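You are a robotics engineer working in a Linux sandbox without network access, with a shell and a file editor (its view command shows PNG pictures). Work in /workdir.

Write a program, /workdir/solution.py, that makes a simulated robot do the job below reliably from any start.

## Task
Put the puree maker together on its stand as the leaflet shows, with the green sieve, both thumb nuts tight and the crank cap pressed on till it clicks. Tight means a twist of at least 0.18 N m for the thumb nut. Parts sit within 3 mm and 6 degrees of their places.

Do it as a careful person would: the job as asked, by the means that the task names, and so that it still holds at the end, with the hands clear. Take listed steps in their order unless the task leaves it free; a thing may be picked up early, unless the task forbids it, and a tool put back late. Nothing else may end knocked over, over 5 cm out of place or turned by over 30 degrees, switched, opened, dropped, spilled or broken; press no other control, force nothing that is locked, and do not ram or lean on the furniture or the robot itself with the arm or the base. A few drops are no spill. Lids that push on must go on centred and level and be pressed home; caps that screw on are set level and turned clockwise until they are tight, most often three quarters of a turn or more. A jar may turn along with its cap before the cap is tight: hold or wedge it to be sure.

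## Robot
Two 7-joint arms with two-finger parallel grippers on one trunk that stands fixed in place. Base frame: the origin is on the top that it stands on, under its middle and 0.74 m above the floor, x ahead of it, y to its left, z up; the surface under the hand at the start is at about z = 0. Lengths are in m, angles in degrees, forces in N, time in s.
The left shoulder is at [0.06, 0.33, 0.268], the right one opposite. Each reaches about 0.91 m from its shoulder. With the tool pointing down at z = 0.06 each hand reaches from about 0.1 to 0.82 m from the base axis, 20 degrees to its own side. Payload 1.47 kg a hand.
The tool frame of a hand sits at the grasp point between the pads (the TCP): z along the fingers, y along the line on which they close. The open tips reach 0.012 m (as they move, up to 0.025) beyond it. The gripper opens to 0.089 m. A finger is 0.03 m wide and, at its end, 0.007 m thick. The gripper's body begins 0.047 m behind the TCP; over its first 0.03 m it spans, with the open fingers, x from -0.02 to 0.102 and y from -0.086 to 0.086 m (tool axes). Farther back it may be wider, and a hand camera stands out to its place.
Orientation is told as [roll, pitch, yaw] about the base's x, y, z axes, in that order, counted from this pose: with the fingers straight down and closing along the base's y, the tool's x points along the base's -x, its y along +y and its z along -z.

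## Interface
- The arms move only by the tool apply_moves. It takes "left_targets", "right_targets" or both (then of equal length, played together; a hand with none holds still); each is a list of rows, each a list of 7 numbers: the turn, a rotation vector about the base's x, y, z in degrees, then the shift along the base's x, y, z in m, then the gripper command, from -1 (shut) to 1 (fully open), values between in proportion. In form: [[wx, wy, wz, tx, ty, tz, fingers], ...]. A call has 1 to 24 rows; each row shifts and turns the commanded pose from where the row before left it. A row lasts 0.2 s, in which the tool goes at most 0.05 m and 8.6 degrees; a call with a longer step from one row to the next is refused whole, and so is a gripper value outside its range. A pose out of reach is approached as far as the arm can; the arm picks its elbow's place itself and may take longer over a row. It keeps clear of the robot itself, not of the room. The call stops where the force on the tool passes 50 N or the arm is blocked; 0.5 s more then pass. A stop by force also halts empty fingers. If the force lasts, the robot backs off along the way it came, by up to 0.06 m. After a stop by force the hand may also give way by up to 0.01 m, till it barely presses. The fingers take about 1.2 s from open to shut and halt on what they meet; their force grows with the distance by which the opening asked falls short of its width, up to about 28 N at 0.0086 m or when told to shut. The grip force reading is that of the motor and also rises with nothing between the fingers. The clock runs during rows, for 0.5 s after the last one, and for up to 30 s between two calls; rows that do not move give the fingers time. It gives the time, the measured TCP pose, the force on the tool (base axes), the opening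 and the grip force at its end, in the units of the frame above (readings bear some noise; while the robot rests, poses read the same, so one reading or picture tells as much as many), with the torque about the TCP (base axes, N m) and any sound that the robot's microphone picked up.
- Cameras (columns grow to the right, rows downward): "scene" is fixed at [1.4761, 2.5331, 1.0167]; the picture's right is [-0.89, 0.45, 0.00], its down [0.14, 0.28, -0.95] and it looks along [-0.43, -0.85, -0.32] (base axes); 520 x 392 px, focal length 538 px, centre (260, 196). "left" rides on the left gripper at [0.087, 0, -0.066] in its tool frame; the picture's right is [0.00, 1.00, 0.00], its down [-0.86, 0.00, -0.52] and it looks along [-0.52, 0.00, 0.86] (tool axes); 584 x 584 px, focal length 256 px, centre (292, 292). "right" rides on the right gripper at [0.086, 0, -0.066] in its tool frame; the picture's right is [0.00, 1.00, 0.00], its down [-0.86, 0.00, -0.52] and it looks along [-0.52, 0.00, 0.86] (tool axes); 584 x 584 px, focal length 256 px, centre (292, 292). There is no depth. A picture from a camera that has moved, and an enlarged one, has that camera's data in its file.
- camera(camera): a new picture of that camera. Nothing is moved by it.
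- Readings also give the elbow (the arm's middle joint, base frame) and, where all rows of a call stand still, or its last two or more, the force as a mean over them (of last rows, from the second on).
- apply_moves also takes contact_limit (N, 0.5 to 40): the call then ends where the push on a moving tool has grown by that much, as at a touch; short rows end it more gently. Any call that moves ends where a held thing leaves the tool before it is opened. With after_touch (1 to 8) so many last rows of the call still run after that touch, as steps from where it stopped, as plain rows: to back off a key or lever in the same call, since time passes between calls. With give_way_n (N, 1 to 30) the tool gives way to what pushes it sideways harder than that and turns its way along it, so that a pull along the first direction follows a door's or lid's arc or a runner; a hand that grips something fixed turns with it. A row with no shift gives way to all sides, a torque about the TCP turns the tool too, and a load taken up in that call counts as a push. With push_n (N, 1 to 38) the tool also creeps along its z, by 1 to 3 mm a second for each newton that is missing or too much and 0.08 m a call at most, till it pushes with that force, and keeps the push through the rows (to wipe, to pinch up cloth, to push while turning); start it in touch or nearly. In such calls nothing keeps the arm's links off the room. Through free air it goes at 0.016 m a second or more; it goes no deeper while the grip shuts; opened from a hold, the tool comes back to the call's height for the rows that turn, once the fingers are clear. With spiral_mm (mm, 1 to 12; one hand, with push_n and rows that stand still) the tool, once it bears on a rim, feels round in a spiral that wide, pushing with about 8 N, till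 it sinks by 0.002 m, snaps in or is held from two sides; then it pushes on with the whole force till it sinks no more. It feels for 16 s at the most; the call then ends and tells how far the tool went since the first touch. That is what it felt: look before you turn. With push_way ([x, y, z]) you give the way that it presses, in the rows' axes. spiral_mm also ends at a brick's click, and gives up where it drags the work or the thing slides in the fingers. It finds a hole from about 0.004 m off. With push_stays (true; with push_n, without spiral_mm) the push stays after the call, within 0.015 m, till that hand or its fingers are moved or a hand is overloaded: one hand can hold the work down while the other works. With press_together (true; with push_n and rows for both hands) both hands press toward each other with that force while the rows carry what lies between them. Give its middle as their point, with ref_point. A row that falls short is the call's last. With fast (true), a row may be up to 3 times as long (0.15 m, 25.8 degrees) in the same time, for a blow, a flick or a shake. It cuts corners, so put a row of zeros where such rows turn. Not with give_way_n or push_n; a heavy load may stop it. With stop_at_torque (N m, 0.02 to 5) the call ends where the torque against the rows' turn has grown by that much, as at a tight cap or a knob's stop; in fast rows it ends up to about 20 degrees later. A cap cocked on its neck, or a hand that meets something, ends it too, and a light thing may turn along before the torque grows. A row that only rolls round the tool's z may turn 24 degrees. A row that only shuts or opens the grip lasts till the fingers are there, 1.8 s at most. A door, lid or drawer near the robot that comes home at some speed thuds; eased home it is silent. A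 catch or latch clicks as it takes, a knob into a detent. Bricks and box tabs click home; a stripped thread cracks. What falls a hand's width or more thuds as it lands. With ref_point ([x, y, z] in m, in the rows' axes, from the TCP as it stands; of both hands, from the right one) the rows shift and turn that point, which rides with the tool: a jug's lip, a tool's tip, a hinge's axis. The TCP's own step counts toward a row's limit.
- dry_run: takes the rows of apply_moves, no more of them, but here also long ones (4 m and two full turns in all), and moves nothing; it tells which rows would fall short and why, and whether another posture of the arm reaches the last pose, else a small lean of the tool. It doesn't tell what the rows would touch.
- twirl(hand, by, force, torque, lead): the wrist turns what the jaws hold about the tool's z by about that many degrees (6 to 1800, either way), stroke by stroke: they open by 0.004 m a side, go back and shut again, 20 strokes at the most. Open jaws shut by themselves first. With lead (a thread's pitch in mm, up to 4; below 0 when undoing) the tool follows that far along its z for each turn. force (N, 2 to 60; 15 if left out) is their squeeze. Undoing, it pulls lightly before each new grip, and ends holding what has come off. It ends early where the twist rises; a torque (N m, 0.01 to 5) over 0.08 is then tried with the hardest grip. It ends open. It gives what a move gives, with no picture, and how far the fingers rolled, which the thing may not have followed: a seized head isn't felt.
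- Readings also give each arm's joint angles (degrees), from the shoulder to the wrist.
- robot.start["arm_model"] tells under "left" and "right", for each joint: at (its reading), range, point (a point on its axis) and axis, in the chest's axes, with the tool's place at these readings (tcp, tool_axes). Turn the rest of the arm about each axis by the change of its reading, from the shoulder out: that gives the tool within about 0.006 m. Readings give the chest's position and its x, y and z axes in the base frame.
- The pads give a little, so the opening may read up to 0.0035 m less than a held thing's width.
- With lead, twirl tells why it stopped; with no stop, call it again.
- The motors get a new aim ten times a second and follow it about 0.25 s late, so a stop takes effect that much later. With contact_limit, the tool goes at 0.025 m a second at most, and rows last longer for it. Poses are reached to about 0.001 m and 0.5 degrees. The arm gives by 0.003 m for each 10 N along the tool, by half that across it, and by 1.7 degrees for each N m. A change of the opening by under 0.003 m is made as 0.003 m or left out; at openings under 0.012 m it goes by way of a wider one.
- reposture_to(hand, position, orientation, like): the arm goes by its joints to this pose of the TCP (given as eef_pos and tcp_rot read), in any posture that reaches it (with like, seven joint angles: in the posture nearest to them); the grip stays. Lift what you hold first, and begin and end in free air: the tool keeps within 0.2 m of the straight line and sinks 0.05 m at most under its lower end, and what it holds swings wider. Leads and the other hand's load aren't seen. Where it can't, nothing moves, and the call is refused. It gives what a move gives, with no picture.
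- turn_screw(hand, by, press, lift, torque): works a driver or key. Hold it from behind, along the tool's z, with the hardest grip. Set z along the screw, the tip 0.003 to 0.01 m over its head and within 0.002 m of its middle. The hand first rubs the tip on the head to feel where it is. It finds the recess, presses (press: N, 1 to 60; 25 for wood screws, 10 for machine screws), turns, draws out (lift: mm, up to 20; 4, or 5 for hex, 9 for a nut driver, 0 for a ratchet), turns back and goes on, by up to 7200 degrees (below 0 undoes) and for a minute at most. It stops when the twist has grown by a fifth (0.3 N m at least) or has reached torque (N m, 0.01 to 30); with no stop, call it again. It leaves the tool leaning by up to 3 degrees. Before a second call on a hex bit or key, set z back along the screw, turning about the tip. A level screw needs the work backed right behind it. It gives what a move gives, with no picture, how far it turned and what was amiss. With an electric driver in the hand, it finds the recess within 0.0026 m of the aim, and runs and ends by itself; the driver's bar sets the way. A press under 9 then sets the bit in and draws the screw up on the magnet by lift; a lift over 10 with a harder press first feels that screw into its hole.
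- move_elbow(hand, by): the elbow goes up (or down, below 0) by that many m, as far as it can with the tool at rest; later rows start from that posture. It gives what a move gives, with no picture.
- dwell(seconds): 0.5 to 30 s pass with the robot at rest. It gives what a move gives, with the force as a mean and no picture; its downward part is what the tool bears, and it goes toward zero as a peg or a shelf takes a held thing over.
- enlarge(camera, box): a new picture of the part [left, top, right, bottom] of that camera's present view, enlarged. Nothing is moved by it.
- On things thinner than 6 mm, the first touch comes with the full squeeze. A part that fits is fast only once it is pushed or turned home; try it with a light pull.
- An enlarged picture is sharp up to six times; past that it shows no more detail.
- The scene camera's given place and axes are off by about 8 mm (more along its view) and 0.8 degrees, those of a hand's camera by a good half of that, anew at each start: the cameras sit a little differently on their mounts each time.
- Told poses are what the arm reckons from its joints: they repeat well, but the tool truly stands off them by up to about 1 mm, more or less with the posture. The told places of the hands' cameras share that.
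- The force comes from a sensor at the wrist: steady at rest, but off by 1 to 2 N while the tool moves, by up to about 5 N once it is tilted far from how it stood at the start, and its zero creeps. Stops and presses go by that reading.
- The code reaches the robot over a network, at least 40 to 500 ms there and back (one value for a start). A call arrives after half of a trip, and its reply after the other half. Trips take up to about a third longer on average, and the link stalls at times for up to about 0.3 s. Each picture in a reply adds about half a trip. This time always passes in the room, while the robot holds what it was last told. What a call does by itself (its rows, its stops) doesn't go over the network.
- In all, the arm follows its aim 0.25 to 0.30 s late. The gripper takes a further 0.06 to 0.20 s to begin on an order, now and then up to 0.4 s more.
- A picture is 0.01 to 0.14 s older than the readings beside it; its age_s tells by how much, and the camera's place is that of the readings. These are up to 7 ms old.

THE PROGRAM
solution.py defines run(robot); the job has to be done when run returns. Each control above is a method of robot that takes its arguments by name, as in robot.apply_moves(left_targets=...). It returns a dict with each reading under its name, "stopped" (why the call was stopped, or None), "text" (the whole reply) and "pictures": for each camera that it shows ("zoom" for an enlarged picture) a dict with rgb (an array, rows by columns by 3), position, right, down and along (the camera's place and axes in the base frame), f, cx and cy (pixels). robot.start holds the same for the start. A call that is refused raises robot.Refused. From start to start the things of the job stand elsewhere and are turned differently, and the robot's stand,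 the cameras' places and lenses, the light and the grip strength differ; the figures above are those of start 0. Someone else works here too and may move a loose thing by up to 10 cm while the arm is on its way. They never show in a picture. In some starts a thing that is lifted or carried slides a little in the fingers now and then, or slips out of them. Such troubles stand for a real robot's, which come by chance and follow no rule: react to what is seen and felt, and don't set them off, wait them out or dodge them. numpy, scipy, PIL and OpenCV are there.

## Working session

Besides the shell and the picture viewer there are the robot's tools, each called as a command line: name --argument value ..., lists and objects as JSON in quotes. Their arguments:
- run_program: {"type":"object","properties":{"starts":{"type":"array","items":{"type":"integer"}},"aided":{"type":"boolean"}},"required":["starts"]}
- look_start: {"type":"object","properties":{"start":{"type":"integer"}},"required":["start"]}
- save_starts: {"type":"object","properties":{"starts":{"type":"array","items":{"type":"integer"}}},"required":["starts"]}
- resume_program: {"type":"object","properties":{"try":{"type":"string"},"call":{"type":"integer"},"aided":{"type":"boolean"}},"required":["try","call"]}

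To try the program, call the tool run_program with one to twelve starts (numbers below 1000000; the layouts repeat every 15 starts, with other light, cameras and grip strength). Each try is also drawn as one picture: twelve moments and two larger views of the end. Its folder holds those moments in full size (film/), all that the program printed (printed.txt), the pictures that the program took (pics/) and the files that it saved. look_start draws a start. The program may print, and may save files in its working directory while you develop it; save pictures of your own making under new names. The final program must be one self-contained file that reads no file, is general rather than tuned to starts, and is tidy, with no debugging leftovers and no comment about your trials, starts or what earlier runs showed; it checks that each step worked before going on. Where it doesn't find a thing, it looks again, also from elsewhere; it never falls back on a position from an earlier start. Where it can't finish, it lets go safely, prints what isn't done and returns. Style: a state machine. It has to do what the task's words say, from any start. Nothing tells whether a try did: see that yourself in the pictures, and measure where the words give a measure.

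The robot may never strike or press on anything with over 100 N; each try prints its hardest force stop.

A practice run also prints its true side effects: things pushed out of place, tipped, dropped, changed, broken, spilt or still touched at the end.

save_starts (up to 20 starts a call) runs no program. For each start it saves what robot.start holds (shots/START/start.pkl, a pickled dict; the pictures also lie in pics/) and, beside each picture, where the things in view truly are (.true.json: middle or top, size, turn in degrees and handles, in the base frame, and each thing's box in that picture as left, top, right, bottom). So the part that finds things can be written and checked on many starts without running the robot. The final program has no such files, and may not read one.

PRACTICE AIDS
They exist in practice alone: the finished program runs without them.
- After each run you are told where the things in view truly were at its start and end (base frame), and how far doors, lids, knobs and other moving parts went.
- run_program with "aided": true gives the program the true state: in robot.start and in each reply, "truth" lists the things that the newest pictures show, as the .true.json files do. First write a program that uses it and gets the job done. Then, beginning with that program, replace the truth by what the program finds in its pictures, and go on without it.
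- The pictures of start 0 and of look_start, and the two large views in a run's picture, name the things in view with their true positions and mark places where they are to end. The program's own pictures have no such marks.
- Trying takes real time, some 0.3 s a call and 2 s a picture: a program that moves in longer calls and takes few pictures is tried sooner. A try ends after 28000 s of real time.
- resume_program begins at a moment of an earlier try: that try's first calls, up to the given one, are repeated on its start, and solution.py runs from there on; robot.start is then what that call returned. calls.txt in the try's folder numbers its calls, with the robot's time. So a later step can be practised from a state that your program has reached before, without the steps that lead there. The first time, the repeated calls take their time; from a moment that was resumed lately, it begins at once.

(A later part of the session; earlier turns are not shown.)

run_program --starts '[0,1,2,3,4,5,6,7,8,9,10,11]'

```text
start 0: the program ran to its end; ended at 22 s after 16 calls; force stops 0; side effects: none; picture: runs/006_start0/film.png
truly, at the start (base frame, m): puree bowl middle [0.314, 0.38, 0.026], turned -173.0 degrees; puree hopper middle [0.495, 0.289, 0.025], turned -141.0 degrees; fine sieve middle [0.417, 0.519, 0.009], turned -38.0 degrees; puree paddle middle [0.209, 0.256, 0.044], turned 144.0 degrees; bridge bar middle [0.276, -0.131, 0.008], turned -47.0 degrees; puree crank middle [0.057, 0.093, 0.02], turned 144.0 degrees; thumb nut middle [0.299, 0.061, 0.009], turned -39.0 degrees; thumb nut middle [0.175, 0.153, 0.009], turned -40.0 degrees; crank cap middle [0.135, 0.118, 0.01], turned 51.0 degrees; leaflet middle [0.555, -0.036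, 0.133], turned -141.0 degrees
truly, at the end (base frame, m): puree bowl middle [0.314, 0.38, 0.026], turned -173.0 degrees; puree hopper middle [0.495, 0.289, 0.025], turned -141.0 degrees; fine sieve middle [0.417, 0.519, 0.009], turned -38.0 degrees; puree paddle middle [0.209, 0.256, 0.044], turned 144.0 degrees; bridge bar middle [0.276, -0.131, 0.008], turned -47.0 degrees; puree crank middle [0.057, 0.093, 0.02], turned 144.0 degrees; thumb nut middle [0.299, 0.061, 0.009], turned -39.0 degrees; thumb nut middle [0.175, 0.153, 0.009], turned -40.0 degrees
right 4.6 [0.148, -0.6611, 0.3865] [-0.1, -0.2, 104.8] [-72.2, -24.9, -2.2, 114.9, -0.8, 90.2, 1.0] None
left 8.1 [0.2536, 0.0995, 0.4534] [-0.1, 30.9, 129.9] [49.2, -55.0, 0.4, 133.0, 0.5, 71.1, -0.5] None
left 10.1 [0.3602, 0.3563, 0.4541] [0.2, 31.0, -174.8] [-4.9, -54.9, -0.1, 133.0, 0.0, 71.0, 0.2] None
left 12.0 [0.2097, 0.5912, 0.4538] [0.1, 30.9, -119.8] [-58.4, -55.0, -0.9, 132.9, -1.2, 71.1, 1.1] None
left 13.7 [0.1478, 0.6609, 0.3867] [0.2, -0.1, -104.8] [-72.4, -24.9, -2.1, 114.9, -0.7, 90.1, 0.9] None
right 16.9 [0.2535, -0.0994, 0.4533] [0.2, 30.8, -129.9] [49.2, -54.9, 0.5, 132.9, 0.5, 71.2, -0.5] None
right 18.8 [0.3604, -0.3561, 0.4535] [-0.2, 30.8, 175.0] [-4.9, -54.8, -0.2, 132.8, 0.1, 71.2, -0.1] None
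right 20.7 [0.21, -0.5911, 0.4538] [-0.1, 31.1, 120.0] [-58.3, -55.1, -0.9, 133.0, -1.3, 71.0, 1.0] None
right 22.2 [0.1487, -0.6608, 0.3862] [0.1, -0.1, 105.0] [-72.2, -24.9, -2.0, 115.0, -1.0, 90.1, 1.0] None

start 1: the program ran to its end; ended at 25 s after 16 calls; force stops 0; side effects: none; picture: runs/006_start1/film.png
truly, at the start (base frame, m): puree bowl middle [0.104, -0.128, 0.026], turned 87.0 degrees; puree hopper middle [0.287, -0.029, 0.025], turned -115.0 degrees; fine sieve middle [0.223, -0.292, 0.009], turned 65.0 degrees; puree paddle middle [0.456, -0.222, 0.044], turned -158.0 degrees; bridge bar middle [0.459, -0.451, 0.008], turned -79.0 degrees; puree crank middle [0.539, -0.302, 0.02], turned -128.0 degrees; thumb nut middle [0.633, -0.351, 0.009], turned 162.0 degrees; thumb nut middle [0.445, -0.075, 0.009], turned -76.0 degrees; crank cap middle [0.395, -0.135, 0.01], turned 54.0 degrees; leaflet middle [0.503, 0.08, 0.133], turned -45.0 degrees
truly, at the end (base frame, m): puree bowl middle [0.104, -0.128, 0.026], turned 87.0 degrees; puree hopper middle [0.287, -0.029, 0.025], turned -115.0 degrees; fine sieve middle [0.223, -0.292, 0.009], turned 65.0 degrees; puree paddle middle [0.456, -0.222, 0.044], turned -158.0 degrees; bridge bar middle [0.459, -0.451, 0.008], turned -79.0 degrees; puree crank middle [0.539, -0.302, 0.02], turned -128.0 degrees; thumb nut middle [0.633, -0.351, 0.009], turned 162.0 degrees; thumb nut middle [0.445, -0.075, 0.009], turned -76.0 degrees
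right 5.2 [0.1486, -0.6611, 0.3865] [0.0, 0.0, 104.8] [-72.3, -24.9, -2.0, 114.9, -0.9, 90.0, 1.1] None
left 8.5 [0.2536, 0.0993, 0.4531] [-0.3, 30.9, 130.0] [49.3, -54.9, 0.5, 133.0, 0.3, 71.1, -0.3] None
left 10.8 [0.36, 0.3568, 0.4532] [-0.1, 30.9, -174.9] [-5.1, -54.9, 0.0, 133.0, -0.1, 71.1, 0.0] None
left 13.1 [0.2102, 0.5906, 0.4535] [-0.1, 30.9, -120.0] [-58.4, -55.0, -0.7, 133.0, -1.3, 71.2, 1.2] None
left 14.8 [0.1488, 0.6604, 0.3861] [0.2, -0.2, -104.9] [-72.3, -24.8, -2.1, 114.9, -0.7, 90.2, 0.9] None
right 18.1 [0.2534, -0.0994, 0.4539] [0.0, 30.9, -130.1] [49.4, -55.0, 0.4, 132.9, 0.4, 71.1, -0.2] None
right 20.4 [0.3601, -0.357, 0.4534] [-0.2, 31.1, 175.2] [-4.8, -55.1, -0.4, 133.1, 0.1, 70.9, -0.3] None
right 22.8 [0.2106, -0.5913, 0.4535] [0.0, 30.8, 120.1] [-58.2, -54.8, -0.9, 132.8, -1.3, 71.2, 1.0] None
right 24.6 [0.1486, -0.6609, 0.3867] [-0.2, 0.0, 104.9] [-72.3, -25.0, -2.1, 115.0, -0.6, 90.0, 0.9] None

start 2: the program ran to its end; ended at 26 s after 16 calls; force stops 0; side effects: none; picture: runs/006_start2/film.png
truly, at the start (base frame, m): puree bowl middle [0.336, 0.438, 0.026], turned -8.0 degrees; puree hopper middle [0.526, 0.31, 0.025], turned -124.0 degrees; fine sieve middle [0.473, 0.505, 0.009], turned -8.0 degrees; puree paddle middle [0.266, 0.02, 0.044], turned 32.0 degrees; bridge bar middle [0.093, 0.021, 0.008], turned -44.0 degrees; puree crank middle [0.159, 0.17, 0.02], turned -155.0 degrees; thumb nut middle [0.282, -0.165, 0.009], turned 80.0 degrees; thumb nut middle [0.353, 0.049, 0.009], turned 89.0 degrees; crank cap middle [0.398, 0.098, 0.01], turned 150.0 degrees; leaflet middle [0.628, 0.006, 0.133], turned -139.0 degrees; coarse sieve middle [0.661, 0.421, 0.009], turned -135.0 degrees
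truly, at the end (base frame, m): puree bowl middle [0.336, 0.438, 0.026], turned -8.0 degrees; puree hopper middle [0.526, 0.31, 0.025], turned -124.0 degrees; fine sieve middle [0.473, 0.505, 0.009], turned -8.0 degrees; puree paddle middle [0.266, 0.02, 0.044], turned 32.0 degrees; bridge bar middle [0.093, 0.021, 0.008], turned -44.0 degrees; puree crank middle [0.159, 0.17, 0.02], turned -155.0 degrees; thumb nut middle [0.282, -0.165, 0.009], turned 80.0 degrees; thumb nut middle [0.353, 0.049, 0.009], turned 89.0 degrees; crank cap middle [0.398, 0.098, 0.01], turned 150.0 degrees
right 5.2 [0.1481, -0.6611, 0.3861] [-0.1, 0.2, 104.8] [-72.5, -25.2, -1.9, 115.2, -0.8, 89.7, 0.9] None
left 9.0 [0.2534, 0.0989, 0.4533] [0.0, 31.1, 130.0] [49.0, -55.1, 0.5, 133.1, 0.8, 70.9, -0.6] None
left 11.4 [0.3604, 0.356, 0.454] [0.0, 31.0, -174.9] [-4.8, -54.9, -0.1, 132.9, -0.2, 71.0, 0.3] None
left 14.1 [0.2103, 0.5907, 0.4539] [0.1, 31.1, -119.9] [-58.3, -55.1, -0.8, 133.0, -1.2, 71.1, 1.2] None
left 16.1 [0.1478, 0.6608, 0.3869] [0.1, 0.0, -104.7] [-72.3, -25.0, -2.1, 114.9, -0.8, 90.0, 1.0] None
right 19.4 [0.2532, -0.0989, 0.4542] [0.3, 31.1, -130.0] [49.2, -55.0, 0.6, 133.0, 0.4, 70.9, -0.3] None
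right 21.8 [0.36, -0.357, 0.4533] [0.0, 30.9, 175.1] [-4.8, -55.0, -0.2, 133.0, -0.2, 71.0, 0.0] None
right 24.4 [0.21, -0.5907, 0.4535] [-0.1, 31.3, 120.0] [-58.4, -55.4, -0.8, 133.3, -1.1, 70.7, 1.0] None
right 26.2 [0.1484, -0.6605, 0.3864] [-0.2, -0.1, 105.1] [-72.6, -25.0, -1.9, 115.0, -0.6, 90.1, 0.6] None

start 3: the program ran to its end; ended at 24 s after 16 calls; force stops 0; side effects: none; picture: runs/006_start3/film.png
truly, at the start (base frame, m): puree bowl middle [0.196, 0.412, 0.026], turned -168.0 degrees; puree hopper middle [0.374, 0.412, 0.025], turned -89.0 degrees; fine sieve middle [0.08, 0.591, 0.009], turned -35.0 degrees; puree paddle middle [0.401, 0.241, 0.044], turned -13.0 degrees; bridge bar middle [0.052, 0.168, 0.008], turned 38.0 degrees; puree crank middle [0.277, -0.106, 0.02], turned 47.0 degrees; thumb nut middle [0.364, 0.164, 0.009], turned -13.0 degrees; thumb nut middle [0.274, 0.066, 0.009], turned 15.0 degrees; crank cap middle [0.136, 0.028, 0.01], turned -124.0 degrees; coarse sieve middle [0.32, 0.615, 0.009], turned -90.0 degrees; leaflet middle [0.589, 0.151, 0.133], turned -94.0 degrees
truly, at the end (base frame, m): puree bowl middle [0.196, 0.412, 0.026], turned -168.0 degrees; puree hopper middle [0.374, 0.412, 0.025], turned -89.0 degrees; fine sieve middle [0.08, 0.591, 0.009], turned -35.0 degrees; puree paddle middle [0.401, 0.241, 0.044], turned -13.0 degrees; bridge bar middle [0.052, 0.168, 0.008], turned 38.0 degrees; puree crank middle [0.277, -0.106, 0.02], turned 47.0 degrees; thumb nut middle [0.364, 0.164, 0.009], turned -13.0 degrees; thumb nut middle [0.274, 0.066, 0.009], turned 15.0 degrees; crank cap middle [0.136, 0.028, 0.01], turned -124.0 degrees; coarse sieve middle [0.32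, 0.615, 0.009], turned -90.0 degrees
right 4.7 [0.1481, -0.6603, 0.3867] [0.2, 0.0, 104.9] [-72.5, -25.1, -1.8, 115.0, -1.0, 90.1, 1.0] None
left 8.5 [0.2534, 0.0996, 0.4537] [-0.2, 30.9, 129.7] [49.2, -54.9, 0.4, 132.9, 0.5, 71.2, -0.7] None
left 10.7 [0.3597, 0.3568, 0.4533] [0.4, 31.1, -174.9] [-4.7, -55.1, -0.4, 133.1, 0.0, 70.9, 0.1] None
left 12.9 [0.2097, 0.5911, 0.4532] [0.1, 30.9, -119.9] [-58.6, -55.0, -0.8, 133.0, -1.0, 71.1, 0.9] None
left 14.6 [0.1483, 0.6612, 0.3861] [0.0, -0.1, -105.0] [-72.4, -24.8, -2.0, 114.9, -0.8, 90.1, 0.8] None
right 17.9 [0.2533, -0.0988, 0.4532] [0.1, 30.9, -129.8] [49.4, -54.9, 0.3, 133.0, 0.5, 71.0, -0.5] None
right 20.1 [0.36, -0.3568, 0.4538] [0.1, 31.0, 175.1] [-4.8, -55.1, -0.2, 133.1, -0.3, 71.0, 0.0] None
right 22.3 [0.2096, -0.5911, 0.4536] [-0.1, 31.0, 120.0] [-58.3, -55.1, -1.0, 133.0, -1.2, 71.1, 0.9] None
right 24.0 [0.1482, -0.6608, 0.3867] [0.1, 0.2, 105.1] [-72.3, -25.1, -2.0, 115.1, -1.0, 89.9, 0.9] None

start 4: the program ran to its end; ended at 27 s after 16 calls; force stops 0; side effects: none; picture: runs/006_start4/film.png
truly, at the start (base frame, m): puree bowl middle [0.36, -0.065, 0.026], turned -165.0 degrees; puree hopper middle [0.238, 0.072, 0.025], turned -44.0 degrees; fine sieve middle [0.099, -0.165, 0.009], turned -111.0 degrees; puree paddle middle [0.435, -0.308, 0.044], turned 172.0 degrees; bridge bar middle [0.303, -0.456, 0.008], turned 157.0 degrees; puree crank middle [0.478, -0.434, 0.02], turned -26.0 degrees; thumb nut middle [0.177, -0.297, 0.009], turned -109.0 degrees; thumb nut middle [0.541, -0.199, 0.009], turned -16.0 degrees; crank cap middle [0.586, -0.225, 0.01], turned 162.0 degrees; leaflet middle [0.547, 0.043, 0.133], turned -49.0 degrees
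truly, at the end (base frame, m): puree bowl middle [0.36, -0.065, 0.026], turned -165.0 degrees; puree hopper middle [0.238, 0.072, 0.025], turned -44.0 degrees; fine sieve middle [0.099, -0.165, 0.009], turned -111.0 degrees; puree paddle middle [0.435, -0.308, 0.044], turned 172.0 degrees; bridge bar middle [0.303, -0.456, 0.008], turned 157.0 degrees; puree crank middle [0.478, -0.434, 0.02], turned -26.0 degrees; thumb nut middle [0.177, -0.297, 0.009], turned -109.0 degrees; thumb nut middle [0.541, -0.199, 0.009], turned -16.0 degrees; crank cap middle [0.586, -0.225, 0.01], turned 162.0 degrees
right 5.3 [0.1486, -0.6606, 0.386] [0.2, 0.1, 105.0] [-72.3, -25.1, -1.8, 115.1, -1.0, 89.9, 1.0] None
left 9.0 [0.2532, 0.0991, 0.453] [0.0, 31.2, 130.1] [49.4, -55.2, 0.3, 133.3, 0.4, 70.8, -0.2] None
left 11.6 [0.3602, 0.3568, 0.4535] [0.1, 31.0, -174.8] [-4.8, -55.0, -0.2, 133.0, -0.1, 71.0, 0.2] None
left 14.1 [0.2102, 0.5909, 0.4536] [0.1, 31.2, -120.0] [-58.5, -55.2, -0.8, 133.1, -1.1, 70.8, 0.9] None
left 16.2 [0.1481, 0.6607, 0.3865] [0.2, 0.2, -105.0] [-72.5, -25.2, -2.0, 115.1, -0.6, 89.8, 0.7] None
right 19.6 [0.2535, -0.0989, 0.4536] [-0.1, 31.1, -129.9] [49.4, -55.1, 0.3, 133.1, 0.6, 70.9, -0.6] None
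right 22.2 [0.3597, -0.3567, 0.4537] [-0.2, 31.1, 174.7] [-5.0, -55.1, -0.1, 133.1, 0.0, 71.0, 0.2] None
right 24.7 [0.2102, -0.5911, 0.4536] [0.1, 30.9, 119.9] [-58.5, -54.9, -0.6, 132.9, -1.2, 71.2, 1.2] None
right 26.8 [0.1483, -0.6605, 0.3866] [-0.1, 0.0, 105.1] [-72.4, -25.0, -2.0, 114.9, -0.8, 90.1, 0.7] None

start 5: the program ran to its end; ended at 28 s after 16 calls; force stops 0; side effects: none; picture: runs/006_start5/film.png
truly, at the start (base frame, m): puree bowl middle [0.439, 0.361, 0.026], turned -140.0 degrees; puree hopper middle [0.543, 0.266, 0.025], turned -133.0 degrees; fine sieve middle [0.511, 0.506, 0.009], turned -92.0 degrees; puree paddle middle [0.244, 0.034, 0.044], turned -21.0 degrees; bridge bar middle [0.171, -0.088, 0.008], turned 142.0 degrees; puree crank middle [0.097, 0.141, 0.02], turned 90.0 degrees; thumb nut middle [0.314, 0.321, 0.009], turned 1.0 degrees; thumb nut middle [0.428, 0.185, 0.009], turned 124.0 degrees; crank cap middle [0.331, 0.095, 0.01], turned -166.0 degrees; leaflet middle [0.556, 0.007, 0.133], turned -135.0 degrees; coarse sieve middle [0.661, 0.421, 0.009], turned -135.0 degrees
truly, at the end (base frame, m): puree bowl middle [0.439, 0.361, 0.026], turned -140.0 degrees; puree hopper middle [0.543, 0.266, 0.025], turned -133.0 degrees; fine sieve middle [0.511, 0.506, 0.009], turned -92.0 degrees; puree paddle middle [0.244, 0.034, 0.044], turned -21.0 degrees; bridge bar middle [0.171, -0.088, 0.008], turned 142.0 degrees; puree crank middle [0.097, 0.141, 0.02], turned 90.0 degrees; thumb nut middle [0.314, 0.321, 0.009], turned 1.0 degrees; thumb nut middle [0.428, 0.185, 0.009], turned 124.0 degrees
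right 5.2 [0.1479, -0.6606, 0.3867] [-0.1, 0.1, 105.0] [-72.2, -25.1, -2.2, 115.0, -0.8, 90.0, 0.8] None
left 9.0 [0.2535, 0.0989, 0.454] [-0.1, 30.9, 129.9] [49.0, -54.9, 0.5, 132.9, 0.7, 71.1, -0.7] None
left 11.7 [0.36, 0.3562, 0.4538] [-0.1, 30.9, -175.0] [-4.7, -54.9, -0.1, 132.9, -0.3, 71.1, 0.3] None
left 14.4 [0.2098, 0.591, 0.4538] [0.1, 30.8, -120.0] [-58.4, -54.9, -0.9, 132.8, -1.1, 71.3, 1.0] None
left 16.6 [0.1484, 0.6607, 0.3868] [0.2, -0.2, -104.9] [-72.3, -24.9, -2.1, 114.8, -0.7, 90.2, 0.8] None
right 20.1 [0.2534, -0.0992, 0.4538] [-0.1, 31.1, -130.0] [49.3, -55.1, 0.3, 133.1, 0.6, 70.9, -0.5] None
right 22.7 [0.3601, -0.3567, 0.4534] [-0.2, 30.7, 174.9] [-4.9, -54.8, -0.1, 132.8, 0.1, 71.2, 0.0] None
right 25.4 [0.2102, -0.5914, 0.4539] [0.0, 30.9, 120.1] [-58.2, -54.9, -1.0, 132.9, -1.3, 71.1, 0.9] None
right 27.6 [0.1479, -0.6612, 0.3864] [0.0, -0.2, 104.9] [-72.1, -24.8, -2.2, 114.8, -0.9, 90.2, 1.0] None

start 6: the program ran to its end; ended at 24 s after 16 calls; force stops 0; side effects: none; picture: runs/006_start6/film.png
truly, at the start (base frame, m): puree bowl middle [0.395, -0.084, 0.026], turned -130.0 degrees; puree hopper middle [0.238, 0.05, 0.025], turned 146.0 degrees; fine sieve middle [0.004, -0.141, 0.009], turned 23.0 degrees; puree paddle middle [0.49, -0.166, 0.044], turned -110.0 degrees; bridge bar middle [0.354, -0.421, 0.008], turned 13.0 degrees; puree crank middle [0.627, -0.266, 0.02], turned -166.0 degrees; thumb nut middle [0.195, -0.234, 0.009], turned -29.0 degrees; thumb nut middle [0.483, -0.327, 0.009], turned 166.0 degrees; crank cap middle [0.52, -0.466, 0.01], turned -74.0 degrees; leaflet middle [0.535, 0.082, 0.133], turned -39.0 degrees
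truly, at the end (base frame, m): puree bowl middle [0.395, -0.084, 0.026], turned -130.0 degrees; puree hopper middle [0.238, 0.05, 0.025], turned 146.0 degrees; fine sieve middle [0.004, -0.141, 0.009], turned 23.0 degrees; puree paddle middle [0.49, -0.166, 0.044], turned -110.0 degrees; bridge bar middle [0.354, -0.421, 0.008], turned 13.0 degrees; puree crank middle [0.627, -0.266, 0.02], turned -166.0 degrees; thumb nut middle [0.195, -0.234, 0.009], turned -29.0 degrees; thumb nut middle [0.483, -0.327, 0.009], turned 166.0 degrees; crank cap middle [0.52, -0.466, 0.01], turned -74.0 degrees
right 5.4 [0.1482, -0.6604, 0.3861] [-0.1, -0.1, 104.7] [-72.2, -25.0, -2.1, 115.0, -0.8, 90.1, 1.2] None
left 8.8 [0.2532, 0.0998, 0.4537] [0.3, 31.2, 130.2] [49.3, -55.3, 0.3, 133.1, 0.7, 70.9, -0.4] None
left 10.9 [0.36, 0.3567, 0.4535] [0.1, 30.9, -174.9] [-4.8, -54.9, -0.2, 132.9, -0.1, 71.1, 0.1] None
left 13.0 [0.2102, 0.5911, 0.4539] [-0.1, 30.7, -120.1] [-58.3, -54.7, -0.8, 132.7, -1.3, 71.4, 1.0] None
left 14.7 [0.148, 0.6606, 0.3868] [0.3, -0.1, -105.0] [-72.7, -24.9, -2.0, 114.9, -0.5, 90.1, 0.6] None
right 17.9 [0.2536, -0.0989, 0.4536] [0.1, 30.8, -130.0] [49.3, -54.9, 0.4, 132.9, 0.5, 71.1, -0.4] None
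right 20.0 [0.3604, -0.3565, 0.4538] [0.1, 31.1, 174.9] [-4.9, -55.0, 0.0, 133.0, -0.3, 70.9, 0.3] None
right 22.3 [0.2102, -0.591, 0.4538] [0.0, 30.9, 120.0] [-58.5, -54.9, -0.7, 132.9, -1.1, 71.1, 1.0] None
right 23.9 [0.1484, -0.6605, 0.3868] [0.1, -0.1, 105.0] [-72.2, -25.0, -2.0, 114.9, -0.9, 90.2, 1.0] None

start 7: the program ran to its end; ended at 30 s after 16 calls; force stops 0; side effects: none; picture: runs/006_start7/film.png
truly, at the start (base frame, m): puree bowl middle [0.018, -0.194, 0.026], turned -23.0 degrees; puree hopper middle [0.24, -0.024, 0.025], turned 57.0 degrees; fine sieve middle [0.105, 0.05, 0.009], turned 44.0 degrees; puree paddle middle [0.225, -0.414, 0.044], turned -24.0 degrees; bridge bar middle [0.59, -0.508, 0.008], turned -60.0 degrees; puree crank middle [0.302, -0.472, 0.02], turned -129.0 degrees; thumb nut middle [0.243, -0.267, 0.009], turned 132.0 degrees; thumb nut middle [0.373, -0.348, 0.009], turned -179.0 degrees; crank cap middle [0.426, -0.229, 0.01], turned 89.0 degrees; leaflet middle [0.609, -0.03, 0.133], turned -42.0 degrees
truly, at the end (base frame, m): puree bowl middle [0.018, -0.194, 0.026], turned -23.0 degrees; puree hopper middle [0.24, -0.024, 0.025], turned 57.0 degrees; fine sieve middle [0.105, 0.05, 0.009], turned 44.0 degrees; puree paddle middle [0.225, -0.414, 0.044], turned -24.0 degrees; bridge bar middle [0.59, -0.508, 0.008], turned -60.0 degrees; puree crank middle [0.302, -0.472, 0.02], turned -129.0 degrees; thumb nut middle [0.243, -0.267, 0.009], turned 132.0 degrees; thumb nut middle [0.373, -0.348, 0.009], turned -179.0 degrees; crank cap middle [0.426, -0.229, 0.01], turned 89.0 degrees
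right 5.5 [0.1483, -0.6608, 0.386] [-0.1, 0.0, 105.0] [-75.9, -25.0, 0.6, 115.1, 0.3, 89.9, -0.4] None
left 9.2 [0.2542, 0.0994, 0.4531] [-0.1, 30.9, 130.0] [49.3, -54.9, 0.3, 133.0, 0.4, 71.0, -0.5] None
left 12.2 [0.3606, 0.3562, 0.4536] [0.2, 31.0, -174.8] [-5.0, -55.0, 0.0, 133.1, 0.0, 70.9, 0.2] None
left 15.0 [0.2106, 0.5916, 0.4532] [0.2, 30.8, -120.0] [-58.3, -54.8, -0.9, 132.8, -1.1, 71.1, 1.0] None
left 17.5 [0.1487, 0.6606, 0.3863] [0.2, 0.2, -105.0] [-72.6, -25.1, -1.9, 115.1, -0.6, 89.8, 0.8] None
right 21.1 [0.2533, -0.0985, 0.4535] [0.3, 31.1, -130.0] [49.4, -55.0, 0.5, 133.0, 0.3, 70.9, -0.1] None
right 24.1 [0.3598, -0.3567, 0.4535] [-0.2, 31.0, 174.8] [-4.8, -55.1, -0.2, 133.0, -0.1, 71.0, 0.2] None
right 26.9 [0.2101, -0.5911, 0.4539] [-0.1, 31.1, 120.1] [-58.4, -55.1, -0.9, 133.0, -1.1, 71.0, 0.8] None
right 29.3 [0.1481, -0.6602, 0.3866] [-0.1, -0.2, 104.7] [-76.1, -24.9, 0.7, 114.9, 0.4, 90.3, -0.2] None

start 8: the program ran to its end; ended at 28 s after 16 calls; force stops 0; side effects: none; picture: runs/006_start8/film.png
truly, at the start (base frame, m): puree bowl middle [0.024, 0.21, 0.026], turned -93.0 degrees; puree hopper middle [0.258, 0.25, 0.025], turned 89.0 degrees; fine sieve middle [0.124, 0.48, 0.009], turned 11.0 degrees; puree paddle middle [0.241, -0.046, 0.044], turned -66.0 degrees; bridge bar middle [0.056, -0.205, 0.008], turned 5.0 degrees; puree crank middle [0.241, -0.193, 0.02], turned -92.0 degrees; thumb nut middle [0.147, -0.101, 0.009], turned -28.0 degrees; thumb nut middle [0.362, 0.055, 0.009], turned -121.0 degrees; crank cap middle [0.329, -0.189, 0.01], turned 99.0 degrees; stoneware crock middle [0.55, -0.345, 0.043], turned -90.0 degrees; coarse sieve middle [0.27, 0.515, 0.009], turned -90.0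 degrees
truly, at the end (base frame, m): puree bowl middle [0.024, 0.21, 0.026], turned -93.0 degrees; puree hopper middle [0.258, 0.25, 0.025], turned 89.0 degrees; fine sieve middle [0.124, 0.48, 0.009], turned 11.0 degrees; puree paddle middle [0.241, -0.046, 0.044], turned -66.0 degrees; bridge bar middle [0.056, -0.205, 0.008], turned 5.0 degrees; puree crank middle [0.241, -0.193, 0.02], turned -92.0 degrees; thumb nut middle [0.147, -0.101, 0.009], turned -28.0 degrees; thumb nut middle [0.362, 0.055, 0.009], turned -121.0 degrees; crank cap middle [0.329, -0.189, 0.01], turned 99.0 degrees; coarse sieve middle [0.27, 0.515, 0.009], turned -90.0 degrees
right 6.1 [0.1489, -0.661, 0.3863] [0.0, 0.0, 104.9] [-72.3, -24.9, -1.9, 114.9, -0.8, 90.0, 1.0] None
left 10.9 [0.2538, 0.0989, 0.4535] [0.0, 31.0, 130.0] [49.0, -54.9, 0.5, 133.0, 0.8, 71.0, -0.7] None
left 13.3 [0.3601, 0.3564, 0.454] [0.1, 30.9, -174.8] [-4.9, -54.9, 0.0, 132.8, -0.1, 71.1, 0.2] None
left 15.6 [0.2103, 0.591, 0.4542] [0.0, 31.1, -119.9] [-58.5, -55.0, -0.6, 133.0, -1.2, 71.0, 1.2] None
left 17.5 [0.1482, 0.6604, 0.3864] [0.0, -0.1, -105.0] [-73.8, -24.9, -0.9, 114.9, -0.4, 90.2, 0.3] None
right 20.8 [0.2531, -0.0989, 0.4538] [0.2, 30.9, -130.1] [49.2, -55.0, 0.6, 132.9, 0.4, 71.1, -0.3] None
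right 23.2 [0.3598, -0.3565, 0.4539] [-0.1, 31.0, 175.1] [-4.7, -55.1, -0.2, 133.0, -0.1, 71.0, 0.0] None
right 25.5 [0.2104, -0.5912, 0.454] [0.2, 31.1, 120.2] [-58.5, -55.0, -0.7, 133.0, -1.1, 71.0, 0.8] None
right 27.4 [0.1484, -0.6609, 0.3863] [-0.1, -0.1, 105.2] [-72.6, -24.9, -1.9, 114.9, -0.7, 90.1, 0.6] None

start 9: the program ran to its end; ended at 23 s after 16 calls; force stops 0; side effects: none; picture: runs/006_start9/film.png
truly, at the start (base frame, m): puree bowl middle [0.271, 0.357, 0.026], turned -111.0 degrees; puree hopper middle [0.52, 0.219, 0.025], turned -134.0 degrees; fine sieve middle [0.43, 0.538, 0.009], turned 97.0 degrees; puree paddle middle [0.206, -0.066, 0.044], turned -91.0 degrees; bridge bar middle [0.342, -0.072, 0.008], turned 58.0 degrees; puree crank middle [0.177, 0.228, 0.02], turned 57.0 degrees; thumb nut middle [0.15, 0.129, 0.009], turned -106.0 degrees; thumb nut middle [0.371, 0.105, 0.009], turned 117.0 degrees; crank cap middle [0.116, -0.202, 0.01], turned 38.0 degrees; leaflet middle [0.595, -0.032, 0.133], turned -134.0 degrees
truly, at the end (base frame, m): puree bowl middle [0.271, 0.357, 0.026], turned -111.0 degrees; puree hopper middle [0.52, 0.219, 0.025], turned -134.0 degrees; fine sieve middle [0.43, 0.538, 0.009], turned 97.0 degrees; puree paddle middle [0.206, -0.066, 0.044], turned -91.0 degrees; bridge bar middle [0.342, -0.072, 0.008], turned 58.0 degrees; puree crank middle [0.177, 0.228, 0.02], turned 57.0 degrees; thumb nut middle [0.15, 0.129, 0.009], turned -106.0 degrees; thumb nut middle [0.371, 0.105, 0.009], turned 117.0 degrees; crank cap middle [0.116, -0.202, 0.01], turned 38.0 degrees
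right 4.7 [0.1487, -0.6603, 0.3863] [-0.1, -0.1, 105.1] [-72.5, -25.0, -1.9, 114.9, -0.7, 90.1, 0.7] None
left 8.5 [0.2534, 0.0989, 0.4539] [-0.3, 30.9, 129.7] [49.2, -54.9, 0.5, 132.9, 0.5, 71.1, -0.7] None
left 10.5 [0.3601, 0.3564, 0.4537] [0.4, 30.9, -174.7] [-4.8, -54.9, -0.3, 132.9, 0.1, 71.1, 0.2] None
left 12.5 [0.2105, 0.5911, 0.4536] [0.0, 30.8, -120.0] [-58.5, -54.9, -0.7, 132.9, -1.1, 71.2, 1.0] None
left 14.2 [0.1485, 0.6604, 0.3864] [0.1, -0.1, -105.0] [-72.5, -25.0, -1.9, 114.9, -0.7, 90.1, 0.8] None
right 17.4 [0.2531, -0.0988, 0.4541] [0.0, 31.0, -130.3] [49.3, -54.9, 0.5, 132.9, 0.5, 71.1, -0.1] None
right 19.4 [0.3604, -0.3567, 0.4532] [0.0, 31.0, 174.9] [-4.7, -54.9, -0.2, 133.0, -0.3, 71.0, 0.3] None
right 21.4 [0.2098, -0.5913, 0.4536] [0.0, 30.8, 119.8] [-58.4, -54.9, -0.8, 132.8, -1.3, 71.3, 1.2] None
right 22.9 [0.1485, -0.661, 0.386] [-0.1, 0.1, 104.9] [-72.5, -25.1, -1.9, 115.1, -0.7, 89.9, 0.8] None

start 10: the program ran to its end; ended at 28 s after 16 calls; force stops 0; side effects: none; picture: runs/006_start10/film.png
truly, at the start (base frame, m): puree bowl middle [0.281, 0.401, 0.026], turned 26.0 degrees; puree hopper middle [0.517, 0.293, 0.025], turned -24.0 degrees; fine sieve middle [0.603, 0.534, 0.009], turned 86.0 degrees; puree paddle middle [0.177, 0.114, 0.045], turned -31.0 degrees; bridge bar middle [0.167, -0.182, 0.008], turned -13.0 degrees; puree crank middle [0.384, 0.035, 0.02], turned 77.0 degrees; thumb nut middle [0.347, 0.101, 0.009], turned 102.0 degrees; crank cap middle [0.232, -0.035, 0.01], turned 179.0 degrees; leaflet middle [0.607, -0.016, 0.133], turned -130.0 degrees
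truly, at the end (base frame, m): puree bowl middle [0.281, 0.401, 0.026], turned 26.0 degrees; puree hopper middle [0.517, 0.293, 0.025], turned -24.0 degrees; fine sieve middle [0.603, 0.534, 0.009], turned 86.0 degrees; puree paddle middle [0.177, 0.114, 0.045], turned -31.0 degrees; bridge bar middle [0.167, -0.182, 0.008], turned -13.0 degrees; thumb nut middle [0.087, -0.066, 0.009], turned 85.0 degrees; crank cap middle [0.232, -0.035, 0.01], turned 179.0 degrees
right 5.0 [0.1481, -0.66, 0.3863] [0.0, 0.0, 105.0] [-77.1, -25.2, 1.5, 115.2, 0.6, 90.0, -0.7] None
left 9.0 [0.2536, 0.0992, 0.4539] [-0.1, 31.0, 130.0] [49.1, -55.0, 0.5, 132.9, 0.6, 71.1, -0.5] None
left 11.7 [0.3601, 0.357, 0.4537] [0.2, 30.9, -174.8] [-4.9, -54.9, -0.2, 132.9, 0.0, 71.1, 0.1] None
left 14.3 [0.2106, 0.591, 0.4536] [-0.1, 30.8, -120.0] [-58.5, -54.8, -0.6, 132.8, -1.2, 71.3, 1.0] None
left 16.5 [0.1484, 0.6609, 0.3867] [-0.1, 0.0, -104.9] [-72.3, -25.0, -1.9, 114.9, -1.0, 90.1, 1.1] None
right 20.0 [0.2531, -0.0988, 0.4541] [0.2, 31.1, -130.0] [49.4, -55.1, 0.5, 133.0, 0.3, 70.9, -0.2] None
right 22.7 [0.3603, -0.3563, 0.4537] [0.1, 30.8, 175.1] [-4.7, -54.8, -0.2, 132.8, -0.2, 71.2, 0.1] None
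right 25.5 [0.2103, -0.5914, 0.4537] [-0.3, 31.2, 119.8] [-58.5, -55.1, -0.9, 133.1, -1.0, 70.8, 1.0] None
right 27.7 [0.1484, -0.6607, 0.386] [0.0, 0.0, 104.9] [-77.0, -25.1, 1.5, 115.1, 0.6, 89.9, -0.6] None

start 11: the program ran to its end; ended at 22 s after 16 calls; force stops 0; side effects: none; picture: runs/006_start11/film.png
truly, at the start (base frame, m): puree bowl middle [0.434, 0.118, 0.026], turned -147.0 degrees; puree hopper middle [0.546, 0.264, 0.025], turned -131.0 degrees; fine sieve middle [0.345, 0.397, 0.009], turned 51.0 degrees; puree paddle middle [0.331, 0.02, 0.044], turned 34.0 degrees; bridge bar middle [0.024, 0.139, 0.008], turned -22.0 degrees; puree crank middle [0.138, 0.062, 0.02], turned -151.0 degrees; thumb nut middle [0.199, -0.158, 0.009], turned 94.0 degrees; thumb nut middle [0.19, 0.287, 0.009], turned -158.0 degrees; crank cap middle [0.115, -0.083, 0.01], turned -94.0 degrees; leaflet middle [0.609, 0.007, 0.133], turned -127.0 degrees; coarse sieve middle [0.661, 0.421, 0.009], turned -135.0 degrees
truly, at the end (base frame, m): puree bowl middle [0.434, 0.118, 0.026], turned -147.0 degrees; puree hopper middle [0.546, 0.264, 0.025], turned -131.0 degrees; fine sieve middle [0.345, 0.397, 0.009], turned 51.0 degrees; puree paddle middle [0.331, 0.02, 0.044], turned 34.0 degrees; bridge bar middle [0.024, 0.139, 0.008], turned -22.0 degrees; puree crank middle [0.138, 0.062, 0.02], turned -151.0 degrees; thumb nut middle [0.199, -0.158, 0.009], turned 94.0 degrees; thumb nut middle [0.19, 0.287, 0.009], turned -158.0 degrees; crank cap middle [0.115, -0.083, 0.01], turned -94.0 degrees
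right 4.5 [0.1482, -0.661, 0.3864] [0.0, 0.0, 104.9] [-76.7, -24.9, 1.2, 114.9, 0.5, 90.0, -0.4] None
left 8.4 [0.2534, 0.0996, 0.4539] [0.0, 31.2, 129.9] [49.4, -55.2, 0.2, 133.2, 0.5, 70.9, -0.5] None
left 10.3 [0.3601, 0.357, 0.4537] [0.5, 30.9, -174.7] [-4.7, -54.9, -0.4, 132.9, 0.0, 71.1, 0.2] None
left 12.2 [0.2105, 0.5913, 0.454] [0.0, 31.1, -119.9] [-58.5, -55.0, -0.7, 133.0, -1.2, 70.9, 1.2] None
left 13.7 [0.1482, 0.6607, 0.3868] [0.2, -0.1, -104.9] [-72.5, -24.9, -2.0, 114.8, -0.6, 90.2, 0.8] None
right 16.9 [0.2529, -0.0991, 0.4541] [-0.1, 30.9, -130.2] [49.3, -55.0, 0.4, 132.9, 0.6, 71.2, -0.3] None
right 18.9 [0.3599, -0.357, 0.4535] [0.0, 31.0, 174.8] [-5.0, -55.1, -0.1, 133.1, -0.1, 71.0, 0.2] None
right 21.0 [0.2105, -0.5911, 0.4535] [0.0, 30.8, 120.2] [-58.2, -54.8, -0.9, 132.8, -1.2, 71.2, 0.9] None
right 22.4 [0.1486, -0.6606, 0.3864] [-0.1, 0.0, 105.1] [-77.1, -25.0, 1.5, 115.0, 0.7, 90.0, -0.9] None
```

```bash
cd /workdir; ls runs
```

```text
002_start13
003_start13
004_start13
005_start13
006_start0
006_start1
006_start10
006_start11
006_start2
006_start3
006_start4
006_start5
006_start6
006_start7
006_start8
006_start9
```

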